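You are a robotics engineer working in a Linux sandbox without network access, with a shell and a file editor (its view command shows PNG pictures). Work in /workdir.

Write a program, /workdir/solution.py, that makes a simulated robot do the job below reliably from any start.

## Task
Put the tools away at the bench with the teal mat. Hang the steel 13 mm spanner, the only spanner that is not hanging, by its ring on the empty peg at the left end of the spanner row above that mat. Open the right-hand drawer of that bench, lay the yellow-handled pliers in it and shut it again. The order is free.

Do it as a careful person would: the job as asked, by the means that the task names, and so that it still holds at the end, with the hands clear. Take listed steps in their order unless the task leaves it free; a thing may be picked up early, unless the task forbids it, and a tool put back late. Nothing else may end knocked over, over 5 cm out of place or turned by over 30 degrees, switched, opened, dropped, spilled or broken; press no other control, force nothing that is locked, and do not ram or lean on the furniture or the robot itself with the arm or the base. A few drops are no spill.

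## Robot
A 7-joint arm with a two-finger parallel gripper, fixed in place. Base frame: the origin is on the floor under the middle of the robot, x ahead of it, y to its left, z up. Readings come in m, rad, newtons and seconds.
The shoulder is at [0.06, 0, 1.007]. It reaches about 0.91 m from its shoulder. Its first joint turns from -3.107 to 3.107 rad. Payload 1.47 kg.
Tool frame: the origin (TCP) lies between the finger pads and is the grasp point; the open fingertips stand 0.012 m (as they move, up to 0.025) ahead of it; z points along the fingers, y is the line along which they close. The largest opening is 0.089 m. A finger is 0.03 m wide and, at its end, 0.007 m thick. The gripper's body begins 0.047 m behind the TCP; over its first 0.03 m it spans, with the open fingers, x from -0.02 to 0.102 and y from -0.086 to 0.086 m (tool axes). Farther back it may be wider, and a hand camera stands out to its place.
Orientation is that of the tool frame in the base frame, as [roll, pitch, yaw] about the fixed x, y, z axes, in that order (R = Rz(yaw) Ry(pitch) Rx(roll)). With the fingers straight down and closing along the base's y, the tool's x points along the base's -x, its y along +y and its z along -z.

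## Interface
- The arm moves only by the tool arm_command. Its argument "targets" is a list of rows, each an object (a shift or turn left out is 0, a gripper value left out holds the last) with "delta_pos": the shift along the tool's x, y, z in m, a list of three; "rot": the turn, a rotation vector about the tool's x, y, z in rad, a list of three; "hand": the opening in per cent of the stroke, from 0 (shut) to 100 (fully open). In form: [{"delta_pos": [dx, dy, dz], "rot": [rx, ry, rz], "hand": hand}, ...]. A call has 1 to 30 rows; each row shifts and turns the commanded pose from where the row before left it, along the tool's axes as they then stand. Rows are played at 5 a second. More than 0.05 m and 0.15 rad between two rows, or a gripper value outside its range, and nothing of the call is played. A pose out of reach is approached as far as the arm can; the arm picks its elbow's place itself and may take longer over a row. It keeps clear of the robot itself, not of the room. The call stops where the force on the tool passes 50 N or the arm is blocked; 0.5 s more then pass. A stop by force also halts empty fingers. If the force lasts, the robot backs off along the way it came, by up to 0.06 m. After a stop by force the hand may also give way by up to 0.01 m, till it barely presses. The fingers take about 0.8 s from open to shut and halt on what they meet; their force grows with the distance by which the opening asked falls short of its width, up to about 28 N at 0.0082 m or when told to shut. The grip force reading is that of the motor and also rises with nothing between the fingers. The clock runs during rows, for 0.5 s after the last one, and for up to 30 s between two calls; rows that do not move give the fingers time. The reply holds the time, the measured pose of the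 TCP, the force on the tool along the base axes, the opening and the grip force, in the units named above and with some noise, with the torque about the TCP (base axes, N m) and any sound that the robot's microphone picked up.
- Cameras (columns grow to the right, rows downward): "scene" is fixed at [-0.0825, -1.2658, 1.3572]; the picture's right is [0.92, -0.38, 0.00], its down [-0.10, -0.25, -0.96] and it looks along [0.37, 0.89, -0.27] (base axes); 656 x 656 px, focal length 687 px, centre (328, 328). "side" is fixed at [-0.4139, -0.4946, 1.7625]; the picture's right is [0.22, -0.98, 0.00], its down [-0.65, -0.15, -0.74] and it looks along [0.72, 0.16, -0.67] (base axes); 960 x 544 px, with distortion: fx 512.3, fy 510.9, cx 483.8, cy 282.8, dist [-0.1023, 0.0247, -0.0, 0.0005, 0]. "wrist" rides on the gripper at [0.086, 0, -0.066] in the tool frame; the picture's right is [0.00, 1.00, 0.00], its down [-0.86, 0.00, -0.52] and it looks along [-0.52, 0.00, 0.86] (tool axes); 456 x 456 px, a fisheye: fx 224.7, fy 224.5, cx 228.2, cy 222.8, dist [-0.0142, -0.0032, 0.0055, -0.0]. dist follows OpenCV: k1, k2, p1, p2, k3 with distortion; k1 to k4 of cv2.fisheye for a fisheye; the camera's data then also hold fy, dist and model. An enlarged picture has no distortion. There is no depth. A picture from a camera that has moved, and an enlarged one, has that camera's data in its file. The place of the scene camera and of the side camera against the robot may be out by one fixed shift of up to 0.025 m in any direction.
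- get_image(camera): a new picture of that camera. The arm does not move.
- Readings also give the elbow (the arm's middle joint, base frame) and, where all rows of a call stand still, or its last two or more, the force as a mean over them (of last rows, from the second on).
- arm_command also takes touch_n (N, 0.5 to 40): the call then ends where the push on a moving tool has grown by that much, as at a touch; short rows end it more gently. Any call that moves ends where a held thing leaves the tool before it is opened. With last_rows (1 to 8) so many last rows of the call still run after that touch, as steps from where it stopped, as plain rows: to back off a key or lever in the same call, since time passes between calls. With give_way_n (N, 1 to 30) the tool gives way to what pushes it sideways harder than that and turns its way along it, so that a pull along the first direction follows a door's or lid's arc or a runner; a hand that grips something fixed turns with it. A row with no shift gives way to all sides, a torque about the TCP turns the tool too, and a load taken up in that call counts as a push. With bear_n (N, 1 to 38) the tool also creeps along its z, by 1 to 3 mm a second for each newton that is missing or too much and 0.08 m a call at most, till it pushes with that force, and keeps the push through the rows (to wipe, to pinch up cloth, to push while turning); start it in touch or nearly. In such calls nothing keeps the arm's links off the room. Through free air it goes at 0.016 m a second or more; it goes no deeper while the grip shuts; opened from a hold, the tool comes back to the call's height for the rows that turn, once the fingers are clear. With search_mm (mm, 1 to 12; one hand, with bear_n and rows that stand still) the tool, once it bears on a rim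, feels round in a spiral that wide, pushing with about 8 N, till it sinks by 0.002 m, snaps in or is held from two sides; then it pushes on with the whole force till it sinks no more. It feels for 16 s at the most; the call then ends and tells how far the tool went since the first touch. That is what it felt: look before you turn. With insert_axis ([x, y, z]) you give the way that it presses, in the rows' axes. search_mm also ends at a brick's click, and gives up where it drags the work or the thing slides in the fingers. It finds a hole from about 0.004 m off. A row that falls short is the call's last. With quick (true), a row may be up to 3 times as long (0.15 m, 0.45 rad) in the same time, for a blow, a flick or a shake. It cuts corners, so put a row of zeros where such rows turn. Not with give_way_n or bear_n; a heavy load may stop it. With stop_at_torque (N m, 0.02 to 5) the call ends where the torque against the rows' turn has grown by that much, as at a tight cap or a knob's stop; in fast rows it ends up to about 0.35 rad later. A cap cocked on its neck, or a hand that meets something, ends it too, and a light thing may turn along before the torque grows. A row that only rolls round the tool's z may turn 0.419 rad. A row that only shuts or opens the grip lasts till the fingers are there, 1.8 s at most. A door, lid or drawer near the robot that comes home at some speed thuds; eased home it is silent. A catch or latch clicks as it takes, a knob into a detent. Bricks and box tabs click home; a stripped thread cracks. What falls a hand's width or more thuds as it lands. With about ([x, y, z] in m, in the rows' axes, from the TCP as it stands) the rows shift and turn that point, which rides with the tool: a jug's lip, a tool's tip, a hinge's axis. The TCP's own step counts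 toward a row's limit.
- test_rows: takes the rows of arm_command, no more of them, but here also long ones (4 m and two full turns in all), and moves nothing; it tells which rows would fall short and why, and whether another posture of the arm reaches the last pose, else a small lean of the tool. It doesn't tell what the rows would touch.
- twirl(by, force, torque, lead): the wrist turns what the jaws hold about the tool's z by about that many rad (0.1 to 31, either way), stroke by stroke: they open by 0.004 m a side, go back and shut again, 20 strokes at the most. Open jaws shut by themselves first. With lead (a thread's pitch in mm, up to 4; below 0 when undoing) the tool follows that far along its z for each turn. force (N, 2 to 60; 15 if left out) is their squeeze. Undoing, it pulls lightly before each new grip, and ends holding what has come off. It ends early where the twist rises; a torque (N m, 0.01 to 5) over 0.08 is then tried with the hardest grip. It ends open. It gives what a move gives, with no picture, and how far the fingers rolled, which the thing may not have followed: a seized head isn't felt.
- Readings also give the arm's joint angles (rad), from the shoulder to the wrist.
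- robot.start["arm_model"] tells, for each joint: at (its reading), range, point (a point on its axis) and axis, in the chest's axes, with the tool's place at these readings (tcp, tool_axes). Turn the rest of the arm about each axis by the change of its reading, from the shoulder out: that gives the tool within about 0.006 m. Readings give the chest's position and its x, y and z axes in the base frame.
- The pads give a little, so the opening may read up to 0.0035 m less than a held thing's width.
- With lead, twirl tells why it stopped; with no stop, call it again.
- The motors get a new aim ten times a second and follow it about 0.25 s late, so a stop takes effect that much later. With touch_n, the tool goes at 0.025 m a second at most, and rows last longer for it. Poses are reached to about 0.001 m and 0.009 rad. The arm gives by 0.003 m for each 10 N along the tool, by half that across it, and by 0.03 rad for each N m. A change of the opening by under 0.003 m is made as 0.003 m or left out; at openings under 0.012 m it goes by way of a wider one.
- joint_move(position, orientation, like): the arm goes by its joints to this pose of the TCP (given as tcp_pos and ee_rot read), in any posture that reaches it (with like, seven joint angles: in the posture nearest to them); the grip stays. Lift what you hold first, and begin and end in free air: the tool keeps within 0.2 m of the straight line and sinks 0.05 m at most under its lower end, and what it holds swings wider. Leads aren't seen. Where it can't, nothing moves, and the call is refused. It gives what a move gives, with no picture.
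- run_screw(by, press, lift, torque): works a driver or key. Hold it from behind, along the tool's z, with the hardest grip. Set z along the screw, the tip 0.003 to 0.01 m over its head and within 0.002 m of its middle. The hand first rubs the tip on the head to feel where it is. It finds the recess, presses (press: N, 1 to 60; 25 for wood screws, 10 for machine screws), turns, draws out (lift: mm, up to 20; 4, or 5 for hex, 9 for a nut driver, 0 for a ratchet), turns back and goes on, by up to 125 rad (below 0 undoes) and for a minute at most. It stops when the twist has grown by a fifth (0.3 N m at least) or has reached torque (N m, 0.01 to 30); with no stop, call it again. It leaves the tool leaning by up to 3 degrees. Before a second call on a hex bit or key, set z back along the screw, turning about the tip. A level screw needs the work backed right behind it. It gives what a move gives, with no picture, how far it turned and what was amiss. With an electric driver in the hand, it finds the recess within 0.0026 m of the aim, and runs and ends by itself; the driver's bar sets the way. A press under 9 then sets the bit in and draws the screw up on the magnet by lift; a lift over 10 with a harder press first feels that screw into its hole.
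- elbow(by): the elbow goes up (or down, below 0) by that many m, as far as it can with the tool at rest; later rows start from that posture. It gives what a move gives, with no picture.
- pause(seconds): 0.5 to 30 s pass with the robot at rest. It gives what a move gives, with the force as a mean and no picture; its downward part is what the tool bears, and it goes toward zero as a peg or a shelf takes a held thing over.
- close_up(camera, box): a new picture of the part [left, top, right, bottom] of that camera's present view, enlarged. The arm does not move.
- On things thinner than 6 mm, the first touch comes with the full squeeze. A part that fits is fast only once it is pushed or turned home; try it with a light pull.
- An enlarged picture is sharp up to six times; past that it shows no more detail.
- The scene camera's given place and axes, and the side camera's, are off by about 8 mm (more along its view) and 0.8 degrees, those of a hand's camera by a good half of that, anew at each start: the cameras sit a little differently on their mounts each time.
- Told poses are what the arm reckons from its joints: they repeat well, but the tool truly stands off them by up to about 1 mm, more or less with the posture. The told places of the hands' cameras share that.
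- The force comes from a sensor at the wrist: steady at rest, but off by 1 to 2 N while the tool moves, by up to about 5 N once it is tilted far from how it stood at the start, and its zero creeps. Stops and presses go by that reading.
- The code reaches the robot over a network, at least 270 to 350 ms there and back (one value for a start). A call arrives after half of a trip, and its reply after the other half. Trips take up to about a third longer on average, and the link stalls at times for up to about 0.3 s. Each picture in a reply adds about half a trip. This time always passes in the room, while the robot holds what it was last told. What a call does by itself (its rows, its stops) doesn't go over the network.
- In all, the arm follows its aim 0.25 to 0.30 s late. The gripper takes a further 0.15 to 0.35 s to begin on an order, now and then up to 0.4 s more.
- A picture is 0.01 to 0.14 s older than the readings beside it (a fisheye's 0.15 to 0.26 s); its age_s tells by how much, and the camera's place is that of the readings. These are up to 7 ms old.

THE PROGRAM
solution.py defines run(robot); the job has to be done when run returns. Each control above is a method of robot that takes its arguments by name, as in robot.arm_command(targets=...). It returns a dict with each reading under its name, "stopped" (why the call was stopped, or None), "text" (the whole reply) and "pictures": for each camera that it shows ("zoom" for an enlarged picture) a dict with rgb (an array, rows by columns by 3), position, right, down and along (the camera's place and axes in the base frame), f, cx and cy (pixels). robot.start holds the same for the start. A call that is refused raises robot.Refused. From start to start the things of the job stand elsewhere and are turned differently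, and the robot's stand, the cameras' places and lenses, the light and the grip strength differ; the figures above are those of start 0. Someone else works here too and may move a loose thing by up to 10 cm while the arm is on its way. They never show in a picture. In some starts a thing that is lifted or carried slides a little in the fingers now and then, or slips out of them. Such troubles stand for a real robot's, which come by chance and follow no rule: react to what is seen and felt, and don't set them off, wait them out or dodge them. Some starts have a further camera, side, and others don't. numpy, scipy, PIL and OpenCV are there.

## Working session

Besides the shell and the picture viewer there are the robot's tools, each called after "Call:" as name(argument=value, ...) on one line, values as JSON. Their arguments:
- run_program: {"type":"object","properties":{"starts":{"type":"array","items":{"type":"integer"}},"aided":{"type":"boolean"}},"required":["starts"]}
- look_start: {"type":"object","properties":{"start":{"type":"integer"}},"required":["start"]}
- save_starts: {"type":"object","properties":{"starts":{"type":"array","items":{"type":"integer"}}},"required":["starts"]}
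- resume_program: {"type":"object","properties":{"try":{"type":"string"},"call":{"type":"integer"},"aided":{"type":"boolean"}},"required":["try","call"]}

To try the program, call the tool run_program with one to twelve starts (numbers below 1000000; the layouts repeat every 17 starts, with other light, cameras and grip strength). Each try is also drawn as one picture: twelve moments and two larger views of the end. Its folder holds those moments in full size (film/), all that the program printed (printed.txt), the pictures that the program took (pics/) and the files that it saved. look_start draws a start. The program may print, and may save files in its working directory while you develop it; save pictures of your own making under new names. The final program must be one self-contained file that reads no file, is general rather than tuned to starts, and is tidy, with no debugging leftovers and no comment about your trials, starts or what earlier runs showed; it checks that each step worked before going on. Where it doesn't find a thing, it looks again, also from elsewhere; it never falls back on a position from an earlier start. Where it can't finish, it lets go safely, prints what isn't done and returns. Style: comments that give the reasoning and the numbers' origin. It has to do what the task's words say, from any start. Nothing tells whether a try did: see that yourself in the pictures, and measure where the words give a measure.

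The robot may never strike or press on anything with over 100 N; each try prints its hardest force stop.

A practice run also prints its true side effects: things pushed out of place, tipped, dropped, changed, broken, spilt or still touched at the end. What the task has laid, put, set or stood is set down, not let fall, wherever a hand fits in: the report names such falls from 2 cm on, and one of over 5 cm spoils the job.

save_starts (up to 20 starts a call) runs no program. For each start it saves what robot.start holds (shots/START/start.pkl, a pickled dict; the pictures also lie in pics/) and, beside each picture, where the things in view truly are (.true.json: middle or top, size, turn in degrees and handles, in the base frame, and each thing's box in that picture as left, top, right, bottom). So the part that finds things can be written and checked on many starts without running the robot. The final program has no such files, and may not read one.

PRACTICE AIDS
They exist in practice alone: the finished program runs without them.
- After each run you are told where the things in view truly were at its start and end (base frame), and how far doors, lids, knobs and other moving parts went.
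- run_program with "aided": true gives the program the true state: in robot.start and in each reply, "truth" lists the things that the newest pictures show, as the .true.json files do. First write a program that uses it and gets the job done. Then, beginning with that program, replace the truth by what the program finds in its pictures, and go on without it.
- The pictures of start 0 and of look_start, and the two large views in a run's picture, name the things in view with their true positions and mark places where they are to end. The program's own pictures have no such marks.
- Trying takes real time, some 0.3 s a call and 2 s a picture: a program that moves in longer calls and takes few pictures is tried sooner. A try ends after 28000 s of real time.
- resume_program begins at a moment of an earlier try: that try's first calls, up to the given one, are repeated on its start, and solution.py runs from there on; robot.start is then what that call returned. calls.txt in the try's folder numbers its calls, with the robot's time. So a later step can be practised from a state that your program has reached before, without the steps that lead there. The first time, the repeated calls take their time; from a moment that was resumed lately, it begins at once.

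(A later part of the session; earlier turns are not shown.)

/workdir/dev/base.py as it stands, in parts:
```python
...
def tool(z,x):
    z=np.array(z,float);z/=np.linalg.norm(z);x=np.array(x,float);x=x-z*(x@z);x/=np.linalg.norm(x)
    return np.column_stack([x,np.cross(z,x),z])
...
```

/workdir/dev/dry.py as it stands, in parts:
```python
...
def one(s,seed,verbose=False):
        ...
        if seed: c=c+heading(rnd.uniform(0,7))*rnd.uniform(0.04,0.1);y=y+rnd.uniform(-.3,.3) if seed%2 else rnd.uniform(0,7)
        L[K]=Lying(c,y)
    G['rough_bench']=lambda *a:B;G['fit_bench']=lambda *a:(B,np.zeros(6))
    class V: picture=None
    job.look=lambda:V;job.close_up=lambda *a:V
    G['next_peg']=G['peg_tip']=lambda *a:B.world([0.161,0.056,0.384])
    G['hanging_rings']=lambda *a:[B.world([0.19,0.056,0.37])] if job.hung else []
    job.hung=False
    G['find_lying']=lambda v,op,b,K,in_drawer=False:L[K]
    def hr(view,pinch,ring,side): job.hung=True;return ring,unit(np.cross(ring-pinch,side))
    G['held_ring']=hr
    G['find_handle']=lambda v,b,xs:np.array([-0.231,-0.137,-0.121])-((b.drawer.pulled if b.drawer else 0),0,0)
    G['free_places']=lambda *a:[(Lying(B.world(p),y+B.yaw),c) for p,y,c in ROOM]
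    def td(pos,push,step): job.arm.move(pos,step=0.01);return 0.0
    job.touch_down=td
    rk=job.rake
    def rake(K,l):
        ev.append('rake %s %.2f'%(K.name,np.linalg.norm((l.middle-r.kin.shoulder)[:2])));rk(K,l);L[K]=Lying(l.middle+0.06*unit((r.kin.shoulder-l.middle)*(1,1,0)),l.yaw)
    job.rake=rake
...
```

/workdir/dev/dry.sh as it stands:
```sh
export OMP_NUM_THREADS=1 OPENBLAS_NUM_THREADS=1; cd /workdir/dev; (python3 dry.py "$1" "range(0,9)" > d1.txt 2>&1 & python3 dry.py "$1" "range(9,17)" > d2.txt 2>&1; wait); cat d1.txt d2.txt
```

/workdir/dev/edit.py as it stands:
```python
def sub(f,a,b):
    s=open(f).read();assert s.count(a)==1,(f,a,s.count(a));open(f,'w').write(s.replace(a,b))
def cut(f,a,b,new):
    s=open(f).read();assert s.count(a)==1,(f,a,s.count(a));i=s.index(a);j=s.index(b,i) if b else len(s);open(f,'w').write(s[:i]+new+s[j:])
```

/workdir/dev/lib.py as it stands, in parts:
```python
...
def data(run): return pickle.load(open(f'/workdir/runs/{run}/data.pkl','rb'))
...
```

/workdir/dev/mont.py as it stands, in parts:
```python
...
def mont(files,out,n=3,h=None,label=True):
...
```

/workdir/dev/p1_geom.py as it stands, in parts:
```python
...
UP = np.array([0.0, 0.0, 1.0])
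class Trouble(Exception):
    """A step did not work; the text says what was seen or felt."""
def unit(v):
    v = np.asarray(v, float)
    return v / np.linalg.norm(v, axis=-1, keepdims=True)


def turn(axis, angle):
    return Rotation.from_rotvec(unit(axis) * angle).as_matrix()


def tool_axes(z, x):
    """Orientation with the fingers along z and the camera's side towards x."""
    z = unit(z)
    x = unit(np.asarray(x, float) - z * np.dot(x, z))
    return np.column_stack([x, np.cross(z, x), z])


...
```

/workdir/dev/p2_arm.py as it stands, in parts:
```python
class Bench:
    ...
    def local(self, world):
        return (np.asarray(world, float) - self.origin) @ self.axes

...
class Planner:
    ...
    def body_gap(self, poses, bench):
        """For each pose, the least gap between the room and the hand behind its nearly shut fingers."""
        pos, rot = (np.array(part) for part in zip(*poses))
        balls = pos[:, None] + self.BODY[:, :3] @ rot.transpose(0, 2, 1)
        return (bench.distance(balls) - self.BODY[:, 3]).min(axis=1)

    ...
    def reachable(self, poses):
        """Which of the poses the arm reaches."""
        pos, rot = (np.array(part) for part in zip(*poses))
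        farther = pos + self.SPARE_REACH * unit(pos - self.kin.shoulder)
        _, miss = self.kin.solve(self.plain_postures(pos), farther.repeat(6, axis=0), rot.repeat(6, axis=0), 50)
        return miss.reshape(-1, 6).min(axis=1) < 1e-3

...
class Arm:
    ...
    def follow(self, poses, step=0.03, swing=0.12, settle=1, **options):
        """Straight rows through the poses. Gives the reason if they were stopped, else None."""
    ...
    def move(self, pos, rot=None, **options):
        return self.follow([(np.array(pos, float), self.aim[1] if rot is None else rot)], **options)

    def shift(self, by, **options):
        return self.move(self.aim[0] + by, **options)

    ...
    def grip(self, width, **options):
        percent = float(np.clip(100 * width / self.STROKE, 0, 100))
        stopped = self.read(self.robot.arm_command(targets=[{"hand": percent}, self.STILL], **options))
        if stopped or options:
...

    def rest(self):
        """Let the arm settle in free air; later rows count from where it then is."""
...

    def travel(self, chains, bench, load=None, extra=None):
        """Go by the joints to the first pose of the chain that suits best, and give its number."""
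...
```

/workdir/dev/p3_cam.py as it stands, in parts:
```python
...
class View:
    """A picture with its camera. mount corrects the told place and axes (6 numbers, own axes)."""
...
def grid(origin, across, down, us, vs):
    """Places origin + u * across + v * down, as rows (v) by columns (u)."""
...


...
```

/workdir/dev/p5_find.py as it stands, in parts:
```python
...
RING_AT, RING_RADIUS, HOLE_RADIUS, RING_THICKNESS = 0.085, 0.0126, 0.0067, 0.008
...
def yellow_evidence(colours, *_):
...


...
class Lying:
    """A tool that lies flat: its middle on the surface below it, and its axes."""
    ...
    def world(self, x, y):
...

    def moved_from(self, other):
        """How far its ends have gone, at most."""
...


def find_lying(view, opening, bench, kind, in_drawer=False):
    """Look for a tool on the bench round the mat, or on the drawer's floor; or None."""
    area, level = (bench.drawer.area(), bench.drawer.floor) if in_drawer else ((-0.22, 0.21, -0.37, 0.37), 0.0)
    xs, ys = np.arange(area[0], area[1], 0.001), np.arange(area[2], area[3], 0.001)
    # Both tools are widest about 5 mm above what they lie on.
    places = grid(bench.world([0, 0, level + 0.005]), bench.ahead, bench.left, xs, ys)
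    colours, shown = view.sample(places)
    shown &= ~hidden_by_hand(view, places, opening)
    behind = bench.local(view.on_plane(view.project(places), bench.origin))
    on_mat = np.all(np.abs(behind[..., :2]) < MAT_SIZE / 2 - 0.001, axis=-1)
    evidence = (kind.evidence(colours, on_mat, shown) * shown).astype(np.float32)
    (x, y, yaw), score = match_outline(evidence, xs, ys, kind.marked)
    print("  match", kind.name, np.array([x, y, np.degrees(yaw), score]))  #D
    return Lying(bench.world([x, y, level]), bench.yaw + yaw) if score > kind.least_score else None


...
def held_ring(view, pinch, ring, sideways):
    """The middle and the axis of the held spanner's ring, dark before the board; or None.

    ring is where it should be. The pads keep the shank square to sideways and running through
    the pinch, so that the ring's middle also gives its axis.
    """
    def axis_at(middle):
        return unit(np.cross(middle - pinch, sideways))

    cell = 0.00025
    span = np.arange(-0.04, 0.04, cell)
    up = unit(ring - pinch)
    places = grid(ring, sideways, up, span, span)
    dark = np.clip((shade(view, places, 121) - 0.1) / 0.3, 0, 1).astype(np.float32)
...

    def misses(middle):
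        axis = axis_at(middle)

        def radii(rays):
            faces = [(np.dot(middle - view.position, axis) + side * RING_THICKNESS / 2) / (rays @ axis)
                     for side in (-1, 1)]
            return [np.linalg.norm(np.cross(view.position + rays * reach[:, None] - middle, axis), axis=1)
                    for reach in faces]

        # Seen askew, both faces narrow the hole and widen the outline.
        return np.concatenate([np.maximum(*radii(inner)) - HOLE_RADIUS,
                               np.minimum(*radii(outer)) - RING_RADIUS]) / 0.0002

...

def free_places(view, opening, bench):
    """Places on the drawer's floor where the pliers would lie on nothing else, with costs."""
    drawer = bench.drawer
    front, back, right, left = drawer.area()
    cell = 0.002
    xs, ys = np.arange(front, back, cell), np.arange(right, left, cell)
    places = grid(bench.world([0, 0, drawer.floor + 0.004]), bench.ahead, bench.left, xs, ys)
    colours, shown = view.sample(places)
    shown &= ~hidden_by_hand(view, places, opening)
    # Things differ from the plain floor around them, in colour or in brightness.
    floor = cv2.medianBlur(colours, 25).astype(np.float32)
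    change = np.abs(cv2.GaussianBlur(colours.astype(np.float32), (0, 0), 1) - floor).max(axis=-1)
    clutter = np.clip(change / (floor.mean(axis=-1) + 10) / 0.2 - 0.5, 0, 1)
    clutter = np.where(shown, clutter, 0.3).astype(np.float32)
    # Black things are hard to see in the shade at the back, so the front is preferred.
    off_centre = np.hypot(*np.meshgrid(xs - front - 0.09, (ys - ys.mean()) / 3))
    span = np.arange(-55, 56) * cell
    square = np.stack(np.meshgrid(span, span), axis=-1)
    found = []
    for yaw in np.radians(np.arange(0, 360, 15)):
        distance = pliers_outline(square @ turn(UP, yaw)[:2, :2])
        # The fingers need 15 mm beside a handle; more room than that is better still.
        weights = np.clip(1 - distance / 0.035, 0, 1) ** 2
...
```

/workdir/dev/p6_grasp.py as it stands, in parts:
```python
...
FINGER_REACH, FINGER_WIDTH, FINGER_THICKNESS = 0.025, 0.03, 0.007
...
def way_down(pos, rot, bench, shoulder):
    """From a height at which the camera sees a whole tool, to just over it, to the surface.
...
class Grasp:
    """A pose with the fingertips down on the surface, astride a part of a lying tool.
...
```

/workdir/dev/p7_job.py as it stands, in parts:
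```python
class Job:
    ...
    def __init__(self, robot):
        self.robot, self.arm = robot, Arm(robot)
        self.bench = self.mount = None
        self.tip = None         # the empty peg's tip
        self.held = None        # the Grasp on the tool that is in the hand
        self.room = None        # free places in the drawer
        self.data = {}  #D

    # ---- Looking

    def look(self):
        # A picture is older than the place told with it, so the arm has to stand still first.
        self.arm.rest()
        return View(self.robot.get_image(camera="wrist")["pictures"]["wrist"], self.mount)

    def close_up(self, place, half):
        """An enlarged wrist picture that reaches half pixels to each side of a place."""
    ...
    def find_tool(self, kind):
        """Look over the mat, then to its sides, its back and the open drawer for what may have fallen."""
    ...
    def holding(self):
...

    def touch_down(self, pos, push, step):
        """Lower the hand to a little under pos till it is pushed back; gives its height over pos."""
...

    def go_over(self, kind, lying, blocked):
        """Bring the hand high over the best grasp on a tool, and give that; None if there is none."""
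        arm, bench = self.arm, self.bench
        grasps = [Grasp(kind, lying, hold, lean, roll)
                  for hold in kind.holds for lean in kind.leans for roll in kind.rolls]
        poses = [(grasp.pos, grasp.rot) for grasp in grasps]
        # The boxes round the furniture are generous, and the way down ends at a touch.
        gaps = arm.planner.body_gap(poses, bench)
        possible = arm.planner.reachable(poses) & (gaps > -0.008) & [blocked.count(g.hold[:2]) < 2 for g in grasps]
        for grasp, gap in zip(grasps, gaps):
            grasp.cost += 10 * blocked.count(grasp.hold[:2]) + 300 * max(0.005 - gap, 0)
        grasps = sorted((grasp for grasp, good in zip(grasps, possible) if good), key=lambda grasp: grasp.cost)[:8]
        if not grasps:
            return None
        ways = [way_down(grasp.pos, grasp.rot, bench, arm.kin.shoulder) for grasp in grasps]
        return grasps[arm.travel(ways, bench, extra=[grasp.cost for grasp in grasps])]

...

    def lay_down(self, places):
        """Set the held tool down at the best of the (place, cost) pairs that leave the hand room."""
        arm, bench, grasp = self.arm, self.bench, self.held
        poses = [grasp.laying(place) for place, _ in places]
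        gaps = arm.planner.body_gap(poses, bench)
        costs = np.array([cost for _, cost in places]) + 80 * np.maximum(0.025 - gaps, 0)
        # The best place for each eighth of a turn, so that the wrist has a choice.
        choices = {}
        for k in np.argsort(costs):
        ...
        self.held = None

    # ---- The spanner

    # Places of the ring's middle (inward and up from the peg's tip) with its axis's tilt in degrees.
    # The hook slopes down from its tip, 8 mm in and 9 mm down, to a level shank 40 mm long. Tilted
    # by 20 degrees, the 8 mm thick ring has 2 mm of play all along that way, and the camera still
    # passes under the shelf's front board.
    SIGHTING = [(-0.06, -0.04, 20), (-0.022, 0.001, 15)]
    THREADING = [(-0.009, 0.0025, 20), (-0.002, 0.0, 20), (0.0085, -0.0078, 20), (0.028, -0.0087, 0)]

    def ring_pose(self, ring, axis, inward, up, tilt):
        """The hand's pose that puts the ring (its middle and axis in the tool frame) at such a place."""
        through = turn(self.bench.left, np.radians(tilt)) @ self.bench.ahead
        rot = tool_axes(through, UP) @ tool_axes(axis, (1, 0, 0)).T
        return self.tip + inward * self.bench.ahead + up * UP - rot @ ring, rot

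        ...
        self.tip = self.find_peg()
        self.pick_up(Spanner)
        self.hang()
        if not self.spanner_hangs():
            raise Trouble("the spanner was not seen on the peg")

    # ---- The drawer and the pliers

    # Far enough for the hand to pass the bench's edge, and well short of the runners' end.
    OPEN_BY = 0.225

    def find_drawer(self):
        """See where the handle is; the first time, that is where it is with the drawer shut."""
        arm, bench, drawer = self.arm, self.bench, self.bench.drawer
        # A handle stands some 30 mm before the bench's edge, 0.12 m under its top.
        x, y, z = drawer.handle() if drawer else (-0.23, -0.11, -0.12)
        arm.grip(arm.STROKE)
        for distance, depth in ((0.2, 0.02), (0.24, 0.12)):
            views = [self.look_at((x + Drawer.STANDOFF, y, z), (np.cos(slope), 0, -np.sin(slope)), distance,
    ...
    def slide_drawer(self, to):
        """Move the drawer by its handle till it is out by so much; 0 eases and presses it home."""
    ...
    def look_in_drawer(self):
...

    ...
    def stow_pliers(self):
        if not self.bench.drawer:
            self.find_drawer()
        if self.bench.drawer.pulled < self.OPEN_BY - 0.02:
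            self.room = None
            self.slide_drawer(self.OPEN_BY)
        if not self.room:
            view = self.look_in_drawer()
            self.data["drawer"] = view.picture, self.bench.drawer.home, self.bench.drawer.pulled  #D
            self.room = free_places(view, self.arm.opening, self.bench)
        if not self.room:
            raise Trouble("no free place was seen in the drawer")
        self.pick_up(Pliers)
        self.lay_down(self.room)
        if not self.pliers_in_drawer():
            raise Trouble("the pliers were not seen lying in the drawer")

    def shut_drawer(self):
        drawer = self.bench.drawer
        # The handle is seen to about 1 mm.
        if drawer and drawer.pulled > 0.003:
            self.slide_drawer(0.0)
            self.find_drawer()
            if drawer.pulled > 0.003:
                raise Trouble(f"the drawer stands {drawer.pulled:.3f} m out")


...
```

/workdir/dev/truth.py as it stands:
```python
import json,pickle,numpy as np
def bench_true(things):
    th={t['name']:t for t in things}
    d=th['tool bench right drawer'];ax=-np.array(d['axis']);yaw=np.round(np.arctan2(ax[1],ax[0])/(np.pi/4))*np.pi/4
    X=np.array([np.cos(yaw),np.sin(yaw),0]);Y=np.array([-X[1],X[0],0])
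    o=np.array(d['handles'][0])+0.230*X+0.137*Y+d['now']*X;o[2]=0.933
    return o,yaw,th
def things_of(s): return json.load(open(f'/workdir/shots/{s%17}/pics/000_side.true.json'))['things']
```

View /workdir/viz/m.png

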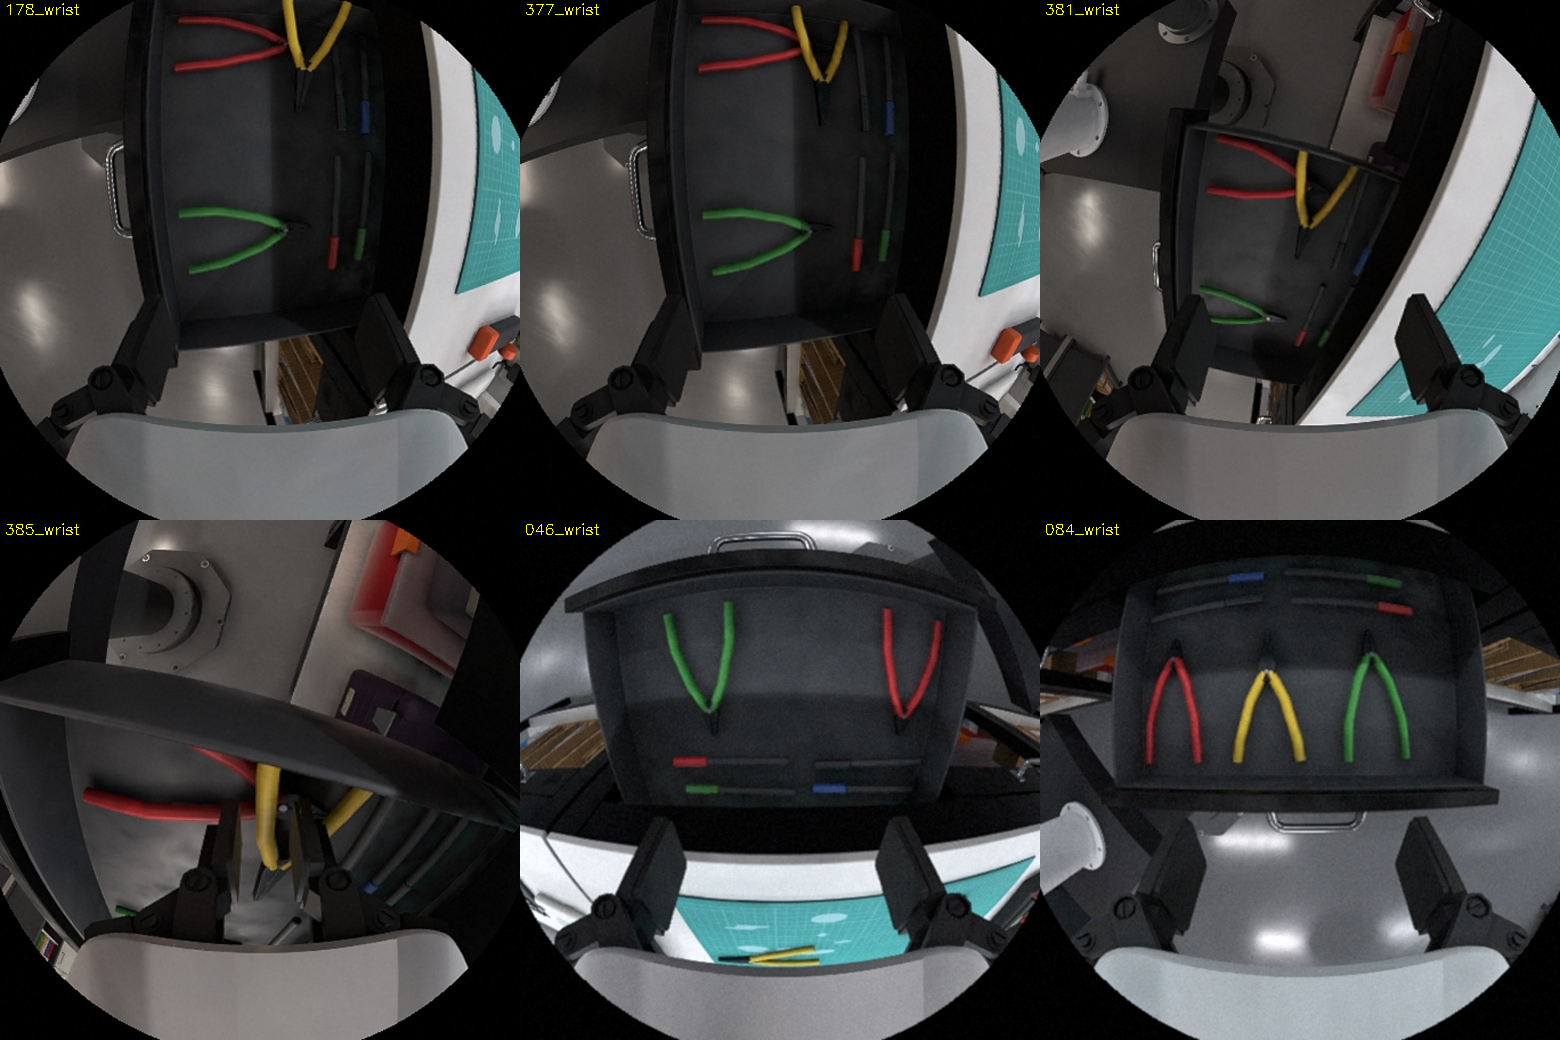

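```bash
cd /workdir/dev; python3 - <<'E'
from edit import *
f='p7_job.py'
cut(f,'''    def go_over''','''    def lay_down''','''    def go_over(self, kind, lying, missed):
        """Bring the hand high over the best grasp on a tool, and give that; None if there is none."""
        arm, bench = self.arm, self.bench
        grasps = [Grasp(kind, lying, hold, lean, roll)
                  for hold in kind.holds for lean in kind.leans for roll in kind.rolls]
        poses = [(grasp.pos, grasp.rot) for grasp in grasps]
        # The boxes round the furniture are generous, and the way down ends at a touch.
        gaps = arm.planner.body_gap(poses, bench)
        possible = arm.planner.reachable(poses) & (gaps > -0.008)
        for grasp, gap in zip(grasps, gaps):
            grasp.cost += 10 * missed.count(grasp.hold[:2]) + 300 * max(0.005 - gap, 0)
        grasps = sorted((grasp for grasp, good in zip(grasps, possible) if good), key=lambda grasp: grasp.cost)[:8]
        if not grasps:
            return None
        ways = [way_down(grasp.pos, grasp.rot, bench, arm.kin.shoulder) for grasp in grasps]
        return grasps[arm.travel(ways, bench, extra=[grasp.cost for grasp in grasps])]

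    def pick_up(self, kind):
        """Take a tool. It is looked at again twice on the way, since someone may move it meanwhile."""
        arm, bench = self.arm, self.bench
        lying, missed = None, []
        for _ in range(8):
            arm.grip(arm.STROKE)
            planned = lying or self.find_tool(kind)
            in_drawer = planned.middle[2] < bench.origin[2] - 0.05
            grasp = self.go_over(kind, planned, missed)
            if not grasp:
                if in_drawer:
                    break
                self.rake(kind, planned)
                lying = None
                continue
            print(kind.name, "grasp", grasp.hold, grasp.tilts)  #D
            lying = find_lying(self.look(), arm.opening, bench, kind, in_drawer)
            if not lying or lying.moved_from(planned) > 0.008:
                continue
            grasp = Grasp(kind, lying, grasp.hold, *grasp.tilts)
            high, over, _ = way_down(grasp.pos, grasp.rot, bench, arm.kin.shoulder)
            arm.grip(Grasp.GAP)
            arm.follow([high, over], step=0.02, touch_n=6)
            # From so near, half of the tool may be hidden.
            lying = find_lying(self.look(), arm.opening, bench, kind, in_drawer, share=0.5)
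            if lying and lying.moved_from(grasp.source) < 0.008:
                lying = None
                if not self.pinch(grasp):
                    missed.append(grasp.hold[:2])
                elif self.lift(high):
                    return
                self.held = None
            arm.grip(Grasp.GAP)
            arm.follow([(arm.aim[0] + 0.012 * UP, arm.aim[1]), high])
        raise Trouble(f"the {kind.name} could not be picked up")

    def pinch(self, grasp):
        """Feel for the surface and shut the fingers just clear of it; tells whether they have the tool."""
        self.touch_down(grasp.pos, 3, 0.0015)
        print("touched", self.arm.pos[2] - grasp.pos[2])  #D
        self.arm.shift(0.0012 * UP)
        self.arm.grip(0)
        print("gripped", self.arm.opening)  #D
        self.held = grasp
        return self.holding()

    def lift(self, high):
        """Rise, gently at first; tells whether the tool came along."""
        arm = self.arm
        if not arm.shift(0.03 * UP, step=0.008):
            arm.move(*high, step=0.02)
        arm.rest()
        print("lifted", arm.opening, self.bench.local(arm.pos)[2], arm.force, arm.joints)  #D
        return self.holding()

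    def rake(self, kind, lying):
        """Draw a tool that lies where no grasp fits towards the open mat, with the side of the shut fingers."""
        arm, bench = self.arm, self.bench
        # The goal lies towards the arm, but more than a tool's half length from the bench's edge.
        way = bench.world([-0.06, 0.04, 0]) - lying.middle
        inward, stroke = unit(way), min(np.linalg.norm(way), 0.09)
        # The fingers start in a free spot just behind a part of the tool, in line with its middle
        # if that can be, so that it turns little.
        span = np.arange(-0.12, 0.12, 0.004)
        spots = grid(np.zeros(3), inward, np.cross(UP, inward), span, span).reshape(-1, 3)
        free, ahead = (kind.outline(((spots + by * inward) @ lying.axes)[:, :2]) for by in (0, 0.024))
        spots = spots[(free > 0.012) & (np.abs(ahead) < 0.002)]
        poses, costs = [], []
        for lean in (25, 40, 55):
            rot = tool_axes(-UP, -inward) @ turn([0, 1, 0], np.radians(lean))
            poses += [(lying.middle + spot - rot @ (-FINGER_WIDTH / 2, 0, FINGER_REACH), rot) for spot in spots]
            costs += list(lean / 1000 + np.abs(np.cross(spots, inward)[:, 2]))
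        possible = arm.planner.reachable(poses) & (arm.planner.body_gap(poses, bench) > 0.005)
        if not possible.any():
            raise Trouble(f"the {kind.name} lay out of reach")
        pos, rot = poses[np.argmin(np.where(possible, costs, np.inf))]
        # A leaning finger overhangs the tool, so it comes down along its own length, to a touch.
        up = -rot[:, 2] / -rot[2, 2]
        arm.grip(0)
        arm.travel([[(place, rot) for place in (pos + 0.08 * up, pos, pos + stroke * inward)]], bench)
        arm.move(pos + 0.012 * up, step=0.01, touch_n=6)
        self.touch_down(pos, 3, 0.0015)
        print("raked", bench.local(lying.middle), bench.local(pos), np.degrees(np.arccos(-rot[2, 2])), bench.local(arm.pos))  #D
        arm.shift(0.0015 * UP)
        arm.shift(stroke * inward, step=0.005, touch_n=15)
        arm.shift(0.05 * up - 0.004 * inward, step=0.01)

''')
sub('p5_find.py','''def find_lying(view, opening, bench, kind, in_drawer=False):
    """Look for a tool on the bench round the mat, or on the drawer's floor; or None."""''','''def find_lying(view, opening, bench, kind, in_drawer=False, share=1.0):
    """A tool on the bench round the mat, or on the drawer's floor; or None. That share of it must show."""''')
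sub('p5_find.py','if score > kind.least_score else','if score > share * kind.least_score else')
sub(f,'''            self.room = None
            self.slide_drawer(self.OPEN_BY)
        if not self.room:
            view = self.look_in_drawer()
            self.data["drawer"] = view.picture, self.bench.drawer.home, self.bench.drawer.pulled  #D
            self.room = free_places(view, self.arm.opening, self.bench)
        if not self.room:
            raise Trouble("no free place was seen in the drawer")
        self.pick_up(Pliers)
        self.lay_down(self.room)
''','''            self.slide_drawer(self.OPEN_BY)
        view = self.look_in_drawer()
        self.data["drawer"] = view.picture, self.bench.drawer.home, self.bench.drawer.pulled  #D
        room = free_places(view, self.arm.opening, self.bench)
        if not room:
            raise Trouble("no free place was seen in the drawer")
        try:
            self.pick_up(Pliers)
        except Trouble:
            # They may have fallen into the back of the drawer, where the bench is in the way.
            if self.bench.drawer.pulled < self.WIDE_OPEN - 0.02:
                self.slide_drawer(self.WIDE_OPEN)
            raise
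        self.lay_down(room)
''')
sub(f,'''        self.room = None        # free places in the drawer
''','')
sub(f,'''    # Far enough for the hand to pass the bench's edge, and well short of the runners' end.
    OPEN_BY = 0.225
''','''    # Far enough for the hand to pass the bench's edge; and 25 mm short of the runners' end.
    OPEN_BY, WIDE_OPEN = 0.225, 0.28
''')
sub(f,'''        # The handle is seen to about 1 mm.
        if drawer and drawer.pulled > 0.003:
            self.slide_drawer(0.0)
            self.find_drawer()
            if drawer.pulled > 0.003:''','''        # The hand feels the drawer home to 1 mm; two looks at the handle agree to 3 mm.
        if drawer and drawer.pulled > 0.005:
            self.slide_drawer(0.0)
            self.find_drawer()
            if drawer.pulled > 0.005:''')
sub('p5_find.py','''    clutter = np.where(shown, clutter, 0.3).astype(np.float32)
''','''    # The yellow pliers themselves, should they have fallen in, will be gone.
    own = cv2.dilate((yellow_evidence(colours) > 0).astype(np.uint8), np.ones((7, 7), np.uint8)) > 0
    clutter = np.where(shown, clutter * ~own, 0.3).astype(np.float32)
''')
sub('dry.py',"lambda v,op,b,K,in_drawer=False:L[K]","lambda v,op,b,K,in_drawer=False,share=1:L[K]")
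sub('dry.py',"L[K]=Lying(l.middle+0.06*unit((r.kin.shoulder-l.middle)*(1,1,0)),l.yaw)","L[K]=Lying(l.middle+0.06*unit(B.world([-0.06,0.04,0])-l.middle),l.yaw)")
E
sh dry.sh "[3,4,5]" | grep -E "rake|:|gap -|Error|line"; python3 - <<'E'
from lib import *
from mont import mont
d=data('009_start22')
mont([e[0]['rgb'][:,:,::-1] for e in d['rings']]+[e[0]['rgb'][:,:,::-1] for e in data('009_start30')['rings'][1:]],'/workdir/viz/m.png',3,450)
E
```

```text
 1/3 gap 0.007 row thread lim 0.41 look_at travel 28 hi 0.11 t 10 rake pliers 0.78 (16, 4) (0, 0) j0
 5/4 gap 0.003 row thread lim 0.41 look_at travel 29 hi 0.00 t 8 rake pliers 0.82 stow pliers: the pliers lay out of reach rake pliers 0.82 stow pliers: the pliers lay out of reach (-5, 3) j1
 8/4 gap 0.007 row thread lim 0.20 look_at travel 25 hi 0.12 t 11 rake pliers 0.84 rake pliers 0.78 (8, 4) (0, 0) j0
 4/5 gap 0.007 row thread lim 0.10 look_at travel 30 hi 0.12 t 13 rake pliers 0.77 (0, 4) (0, 0) j0
 5/5 gap 0.003 row thread lim 0.41 look_at travel 30 hi 0.11 t 11 rake pliers 0.87 (30, 0) (-5, 0) j1
 8/5 gap 0.006 row rake lim 0.20 look_at travel 24 hi 0.18 t 10 rake pliers 0.81 (23, 0) (0, 0) j0
12/5 gap 0.010 row slide_drawer lim 0.35 slide_drawer travel 35 hi 0.16 t 8 (0, 0) rake spanner 0.73 stow spanner: the spanner lay out of reach rake spanner 0.73 stow spanner: the spanner lay out of reach
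```

View /workdir/viz/m.png

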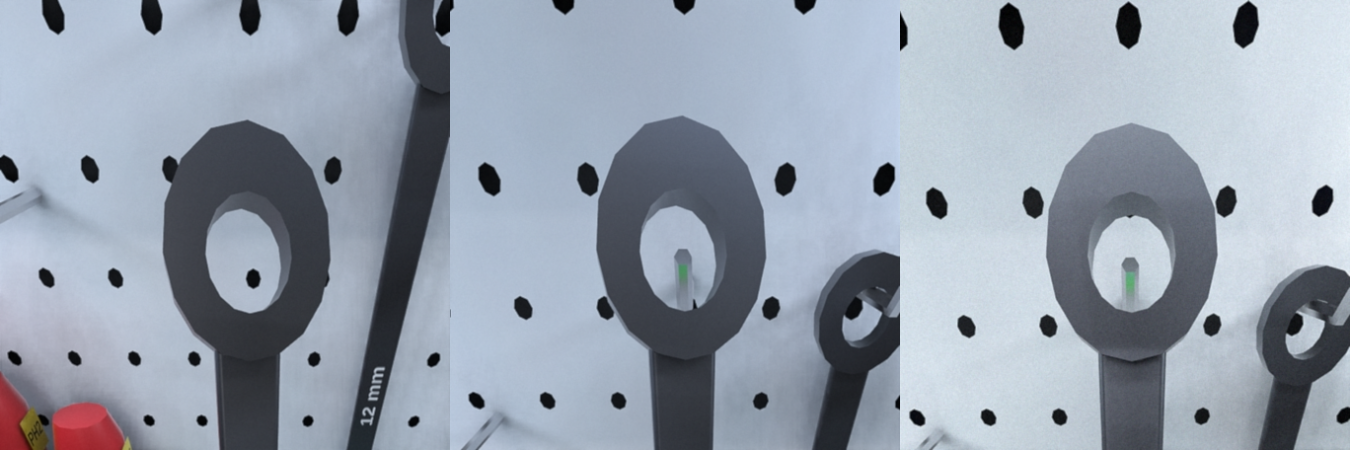

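```bash
cd /workdir/dev; python3 - <<'E'
from edit import *
f='p7_job.py'
cut(f,'''        # The goal lies towards the arm, but''','''        # A leaning finger overhangs''','''        span = np.arange(-0.12, 0.12, 0.004)
        choices = []
        # The goals lie towards the arm, but more than a tool's half length from the bench's edge.
        for goal in bench.world([(-0.06, y, 0) for y in (-0.14, -0.05, 0.04, 0.13)]):
            inward, stroke = unit(goal - lying.middle), min(np.linalg.norm(goal - lying.middle), 0.09)
            # The fingers start in a free spot just behind a part of the tool, in line with its
            # middle if that can be, so that it turns little.
            spots = grid(np.zeros(3), inward, np.cross(UP, inward), span, span).reshape(-1, 3)
            free, ahead = (kind.outline(((spots + by * inward) @ lying.axes)[:, :2]) for by in (0, 0.024))
            for lean in (25, 40, 55):
                rot = tool_axes(-UP, -inward) @ turn([0, 1, 0], np.radians(lean))
                for spot in spots[(free > 0.012) & (np.abs(ahead) < 0.002)]:
                    pos = lying.middle + spot - rot @ (-FINGER_WIDTH / 2, 0, FINGER_REACH)
                    cost = lean / 1000 + abs(np.cross(spot, inward)[2]) + abs(bench.local(goal)[1] - 0.04) / 4 - stroke
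                    choices.append((cost, (pos, rot), inward, stroke))
        poses = [choice[1] for choice in choices]
        possible = arm.planner.reachable(poses) & (arm.planner.body_gap(poses, bench) > 0.005)
        if not possible.any():
            raise Trouble(f"the {kind.name} lay out of reach")
        _, (pos, rot), inward, stroke = choices[np.argmin(np.where(possible, [c[0] for c in choices], np.inf))]
''')
sub(f,'(-0.022, 0.001, 15)]','(-0.022, -0.001, 15)]')
g='p5_find.py'
sub(g,'''    ring is where it should be. The pads keep the shank square to sideways and running through
    the pinch, so that the ring's middle also gives its axis.
''','''    ring is where it should be. The pads keep the shank running through the pinch and nearly
    square to sideways, so that the ring's middle also gives its axis.
''')
cut(g,'''    def misses(middle):''','''def free_places''','''    def misses(guess):
        middle, twist = guess[:3], guess[3]
        axis = unit(axis_at(middle) + twist * sideways)

        def radii(rays):
            faces = [(np.dot(middle - view.position, axis) + side * RING_THICKNESS / 2) / (rays @ axis)
                     for side in (-1, 1)]
            return [np.linalg.norm(np.cross(view.position + rays * reach[:, None] - middle, axis), axis=1)
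                    for reach in faces]

        # Seen askew, both faces narrow the hole and widen the outline. Edges are sharp to 0.2 mm.
        return np.concatenate([np.maximum(*radii(inner)) - HOLE_RADIUS,
                               np.minimum(*radii(outer)) - RING_RADIUS]) / 0.0002

    first = view.position + (seen - view.position) / scale
    fits = [least_squares(misses, [*first, twist], loss="cauchy", x_scale=[0.001] * 3 + [0.1]) for twist in (-0.1, 0.1)]
    fit = min(fits, key=lambda fit: fit.cost)
    print("  ring", best[:2], np.median(np.abs(fit.fun)), fit.x[3])  #D
    return (fit.x[:3], axis_at(fit.x[:3])) if np.median(np.abs(fit.fun)) < 2 else None


''')
E
cat > t23.py <<'E'
from lib import *
for run in sys.argv[1:]:
    try: d=data(run)
    except Exception: continue
    o,yaw,mount=d['bench']
    for p,pos,rot,pinch,ring in d.get('rings',[]):
        print(run,end='');r=held_ring(View(p,mount),pos+rot@pinch,pos+rot@ring,rot[:,1]);print('        ',rot.T@(r[0]-pos)-ring)
E
python3 t23.py 009_start22 009_start23 009_start29 008_start21 | paste - -; sh dry.sh "[3,4,5]" | grep -E "rake|:|gap -|Error|line"
```

```text
009_start22  ring (np.float32(0.80941534), np.float64(1.0000000000000002)) 0.3521016722073068 -0.18513287254877242	         [0.0006 0.001  0.0021]
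009_start22  ring (np.float32(0.78013134), np.float64(1.0000000000000002)) 0.3881600541546961 -0.1925813113221989	         [-0.0002 -0.0005  0.0001]
009_start23  ring (np.float32(0.835202), np.float64(1.0000000000000002)) 0.3347007899012506 0.007645498949040885	         [-0.0017 -0.0004  0.0011]
009_start23  ring (np.float32(0.81039965), np.float64(1.0000000000000002)) 0.3625179016555121 -0.020388266217910303	         [-0.0002 -0.0001 -0.0001]
009_start29  ring (np.float32(0.8088828), np.float64(0.9500000000000002)) 0.4755479935716054 0.009061554493133952	         [-0.0017  0.0015  0.0052]
009_start29  ring (np.float32(0.7777867), np.float64(1.0000000000000002)) 0.5085571545585671 0.00047398009973227825	         [ 0.0001 -0.0005  0.0003]
008_start21  ring (np.float32(0.807398), np.float64(0.9000000000000001)) 0.3866317692845884 0.007962580382924916	         [-0.0015  0.0005  0.0068]
008_start21  ring (np.float32(0.78313166), np.float64(1.0000000000000002)) 0.3636436323177483 -0.01682781238882759	         [ 0.0001 -0.0003 -0.0006]
 1/3 gap 0.007 row thread lim 0.41 look_at travel 28 hi 0.11 t 11 rake pliers 0.78 (16, 4) (0, 0) j0
 5/4 gap 0.003 row thread lim 0.41 look_at travel 32 hi 0.11 t 9 rake pliers 0.82 (30, 4) (-5, 3) j1
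 8/4 gap 0.007 row thread lim 0.20 look_at travel 25 hi 0.12 t 12 rake pliers 0.84 rake pliers 0.78 (8, 4) (0, 0) j0
 4/5 gap 0.007 row thread lim 0.10 look_at travel 30 hi 0.12 t 10 rake pliers 0.77 (0, 4) (0, 0) j0
 5/5 gap 0.003 row thread lim 0.41 look_at travel 30 hi 0.11 t 9 rake pliers 0.87 (30, 0) (-5, 0) j1
 8/5 gap 0.006 row rake lim 0.20 look_at travel 24 hi 0.18 t 10 rake pliers 0.81 (23, 0) (0, 0) j0
12/5 gap 0.003 row thread lim 0.19 lift travel 42 hi 0.16 t 10 (0, 0) rake spanner 0.73 (-5, 0) j0
```

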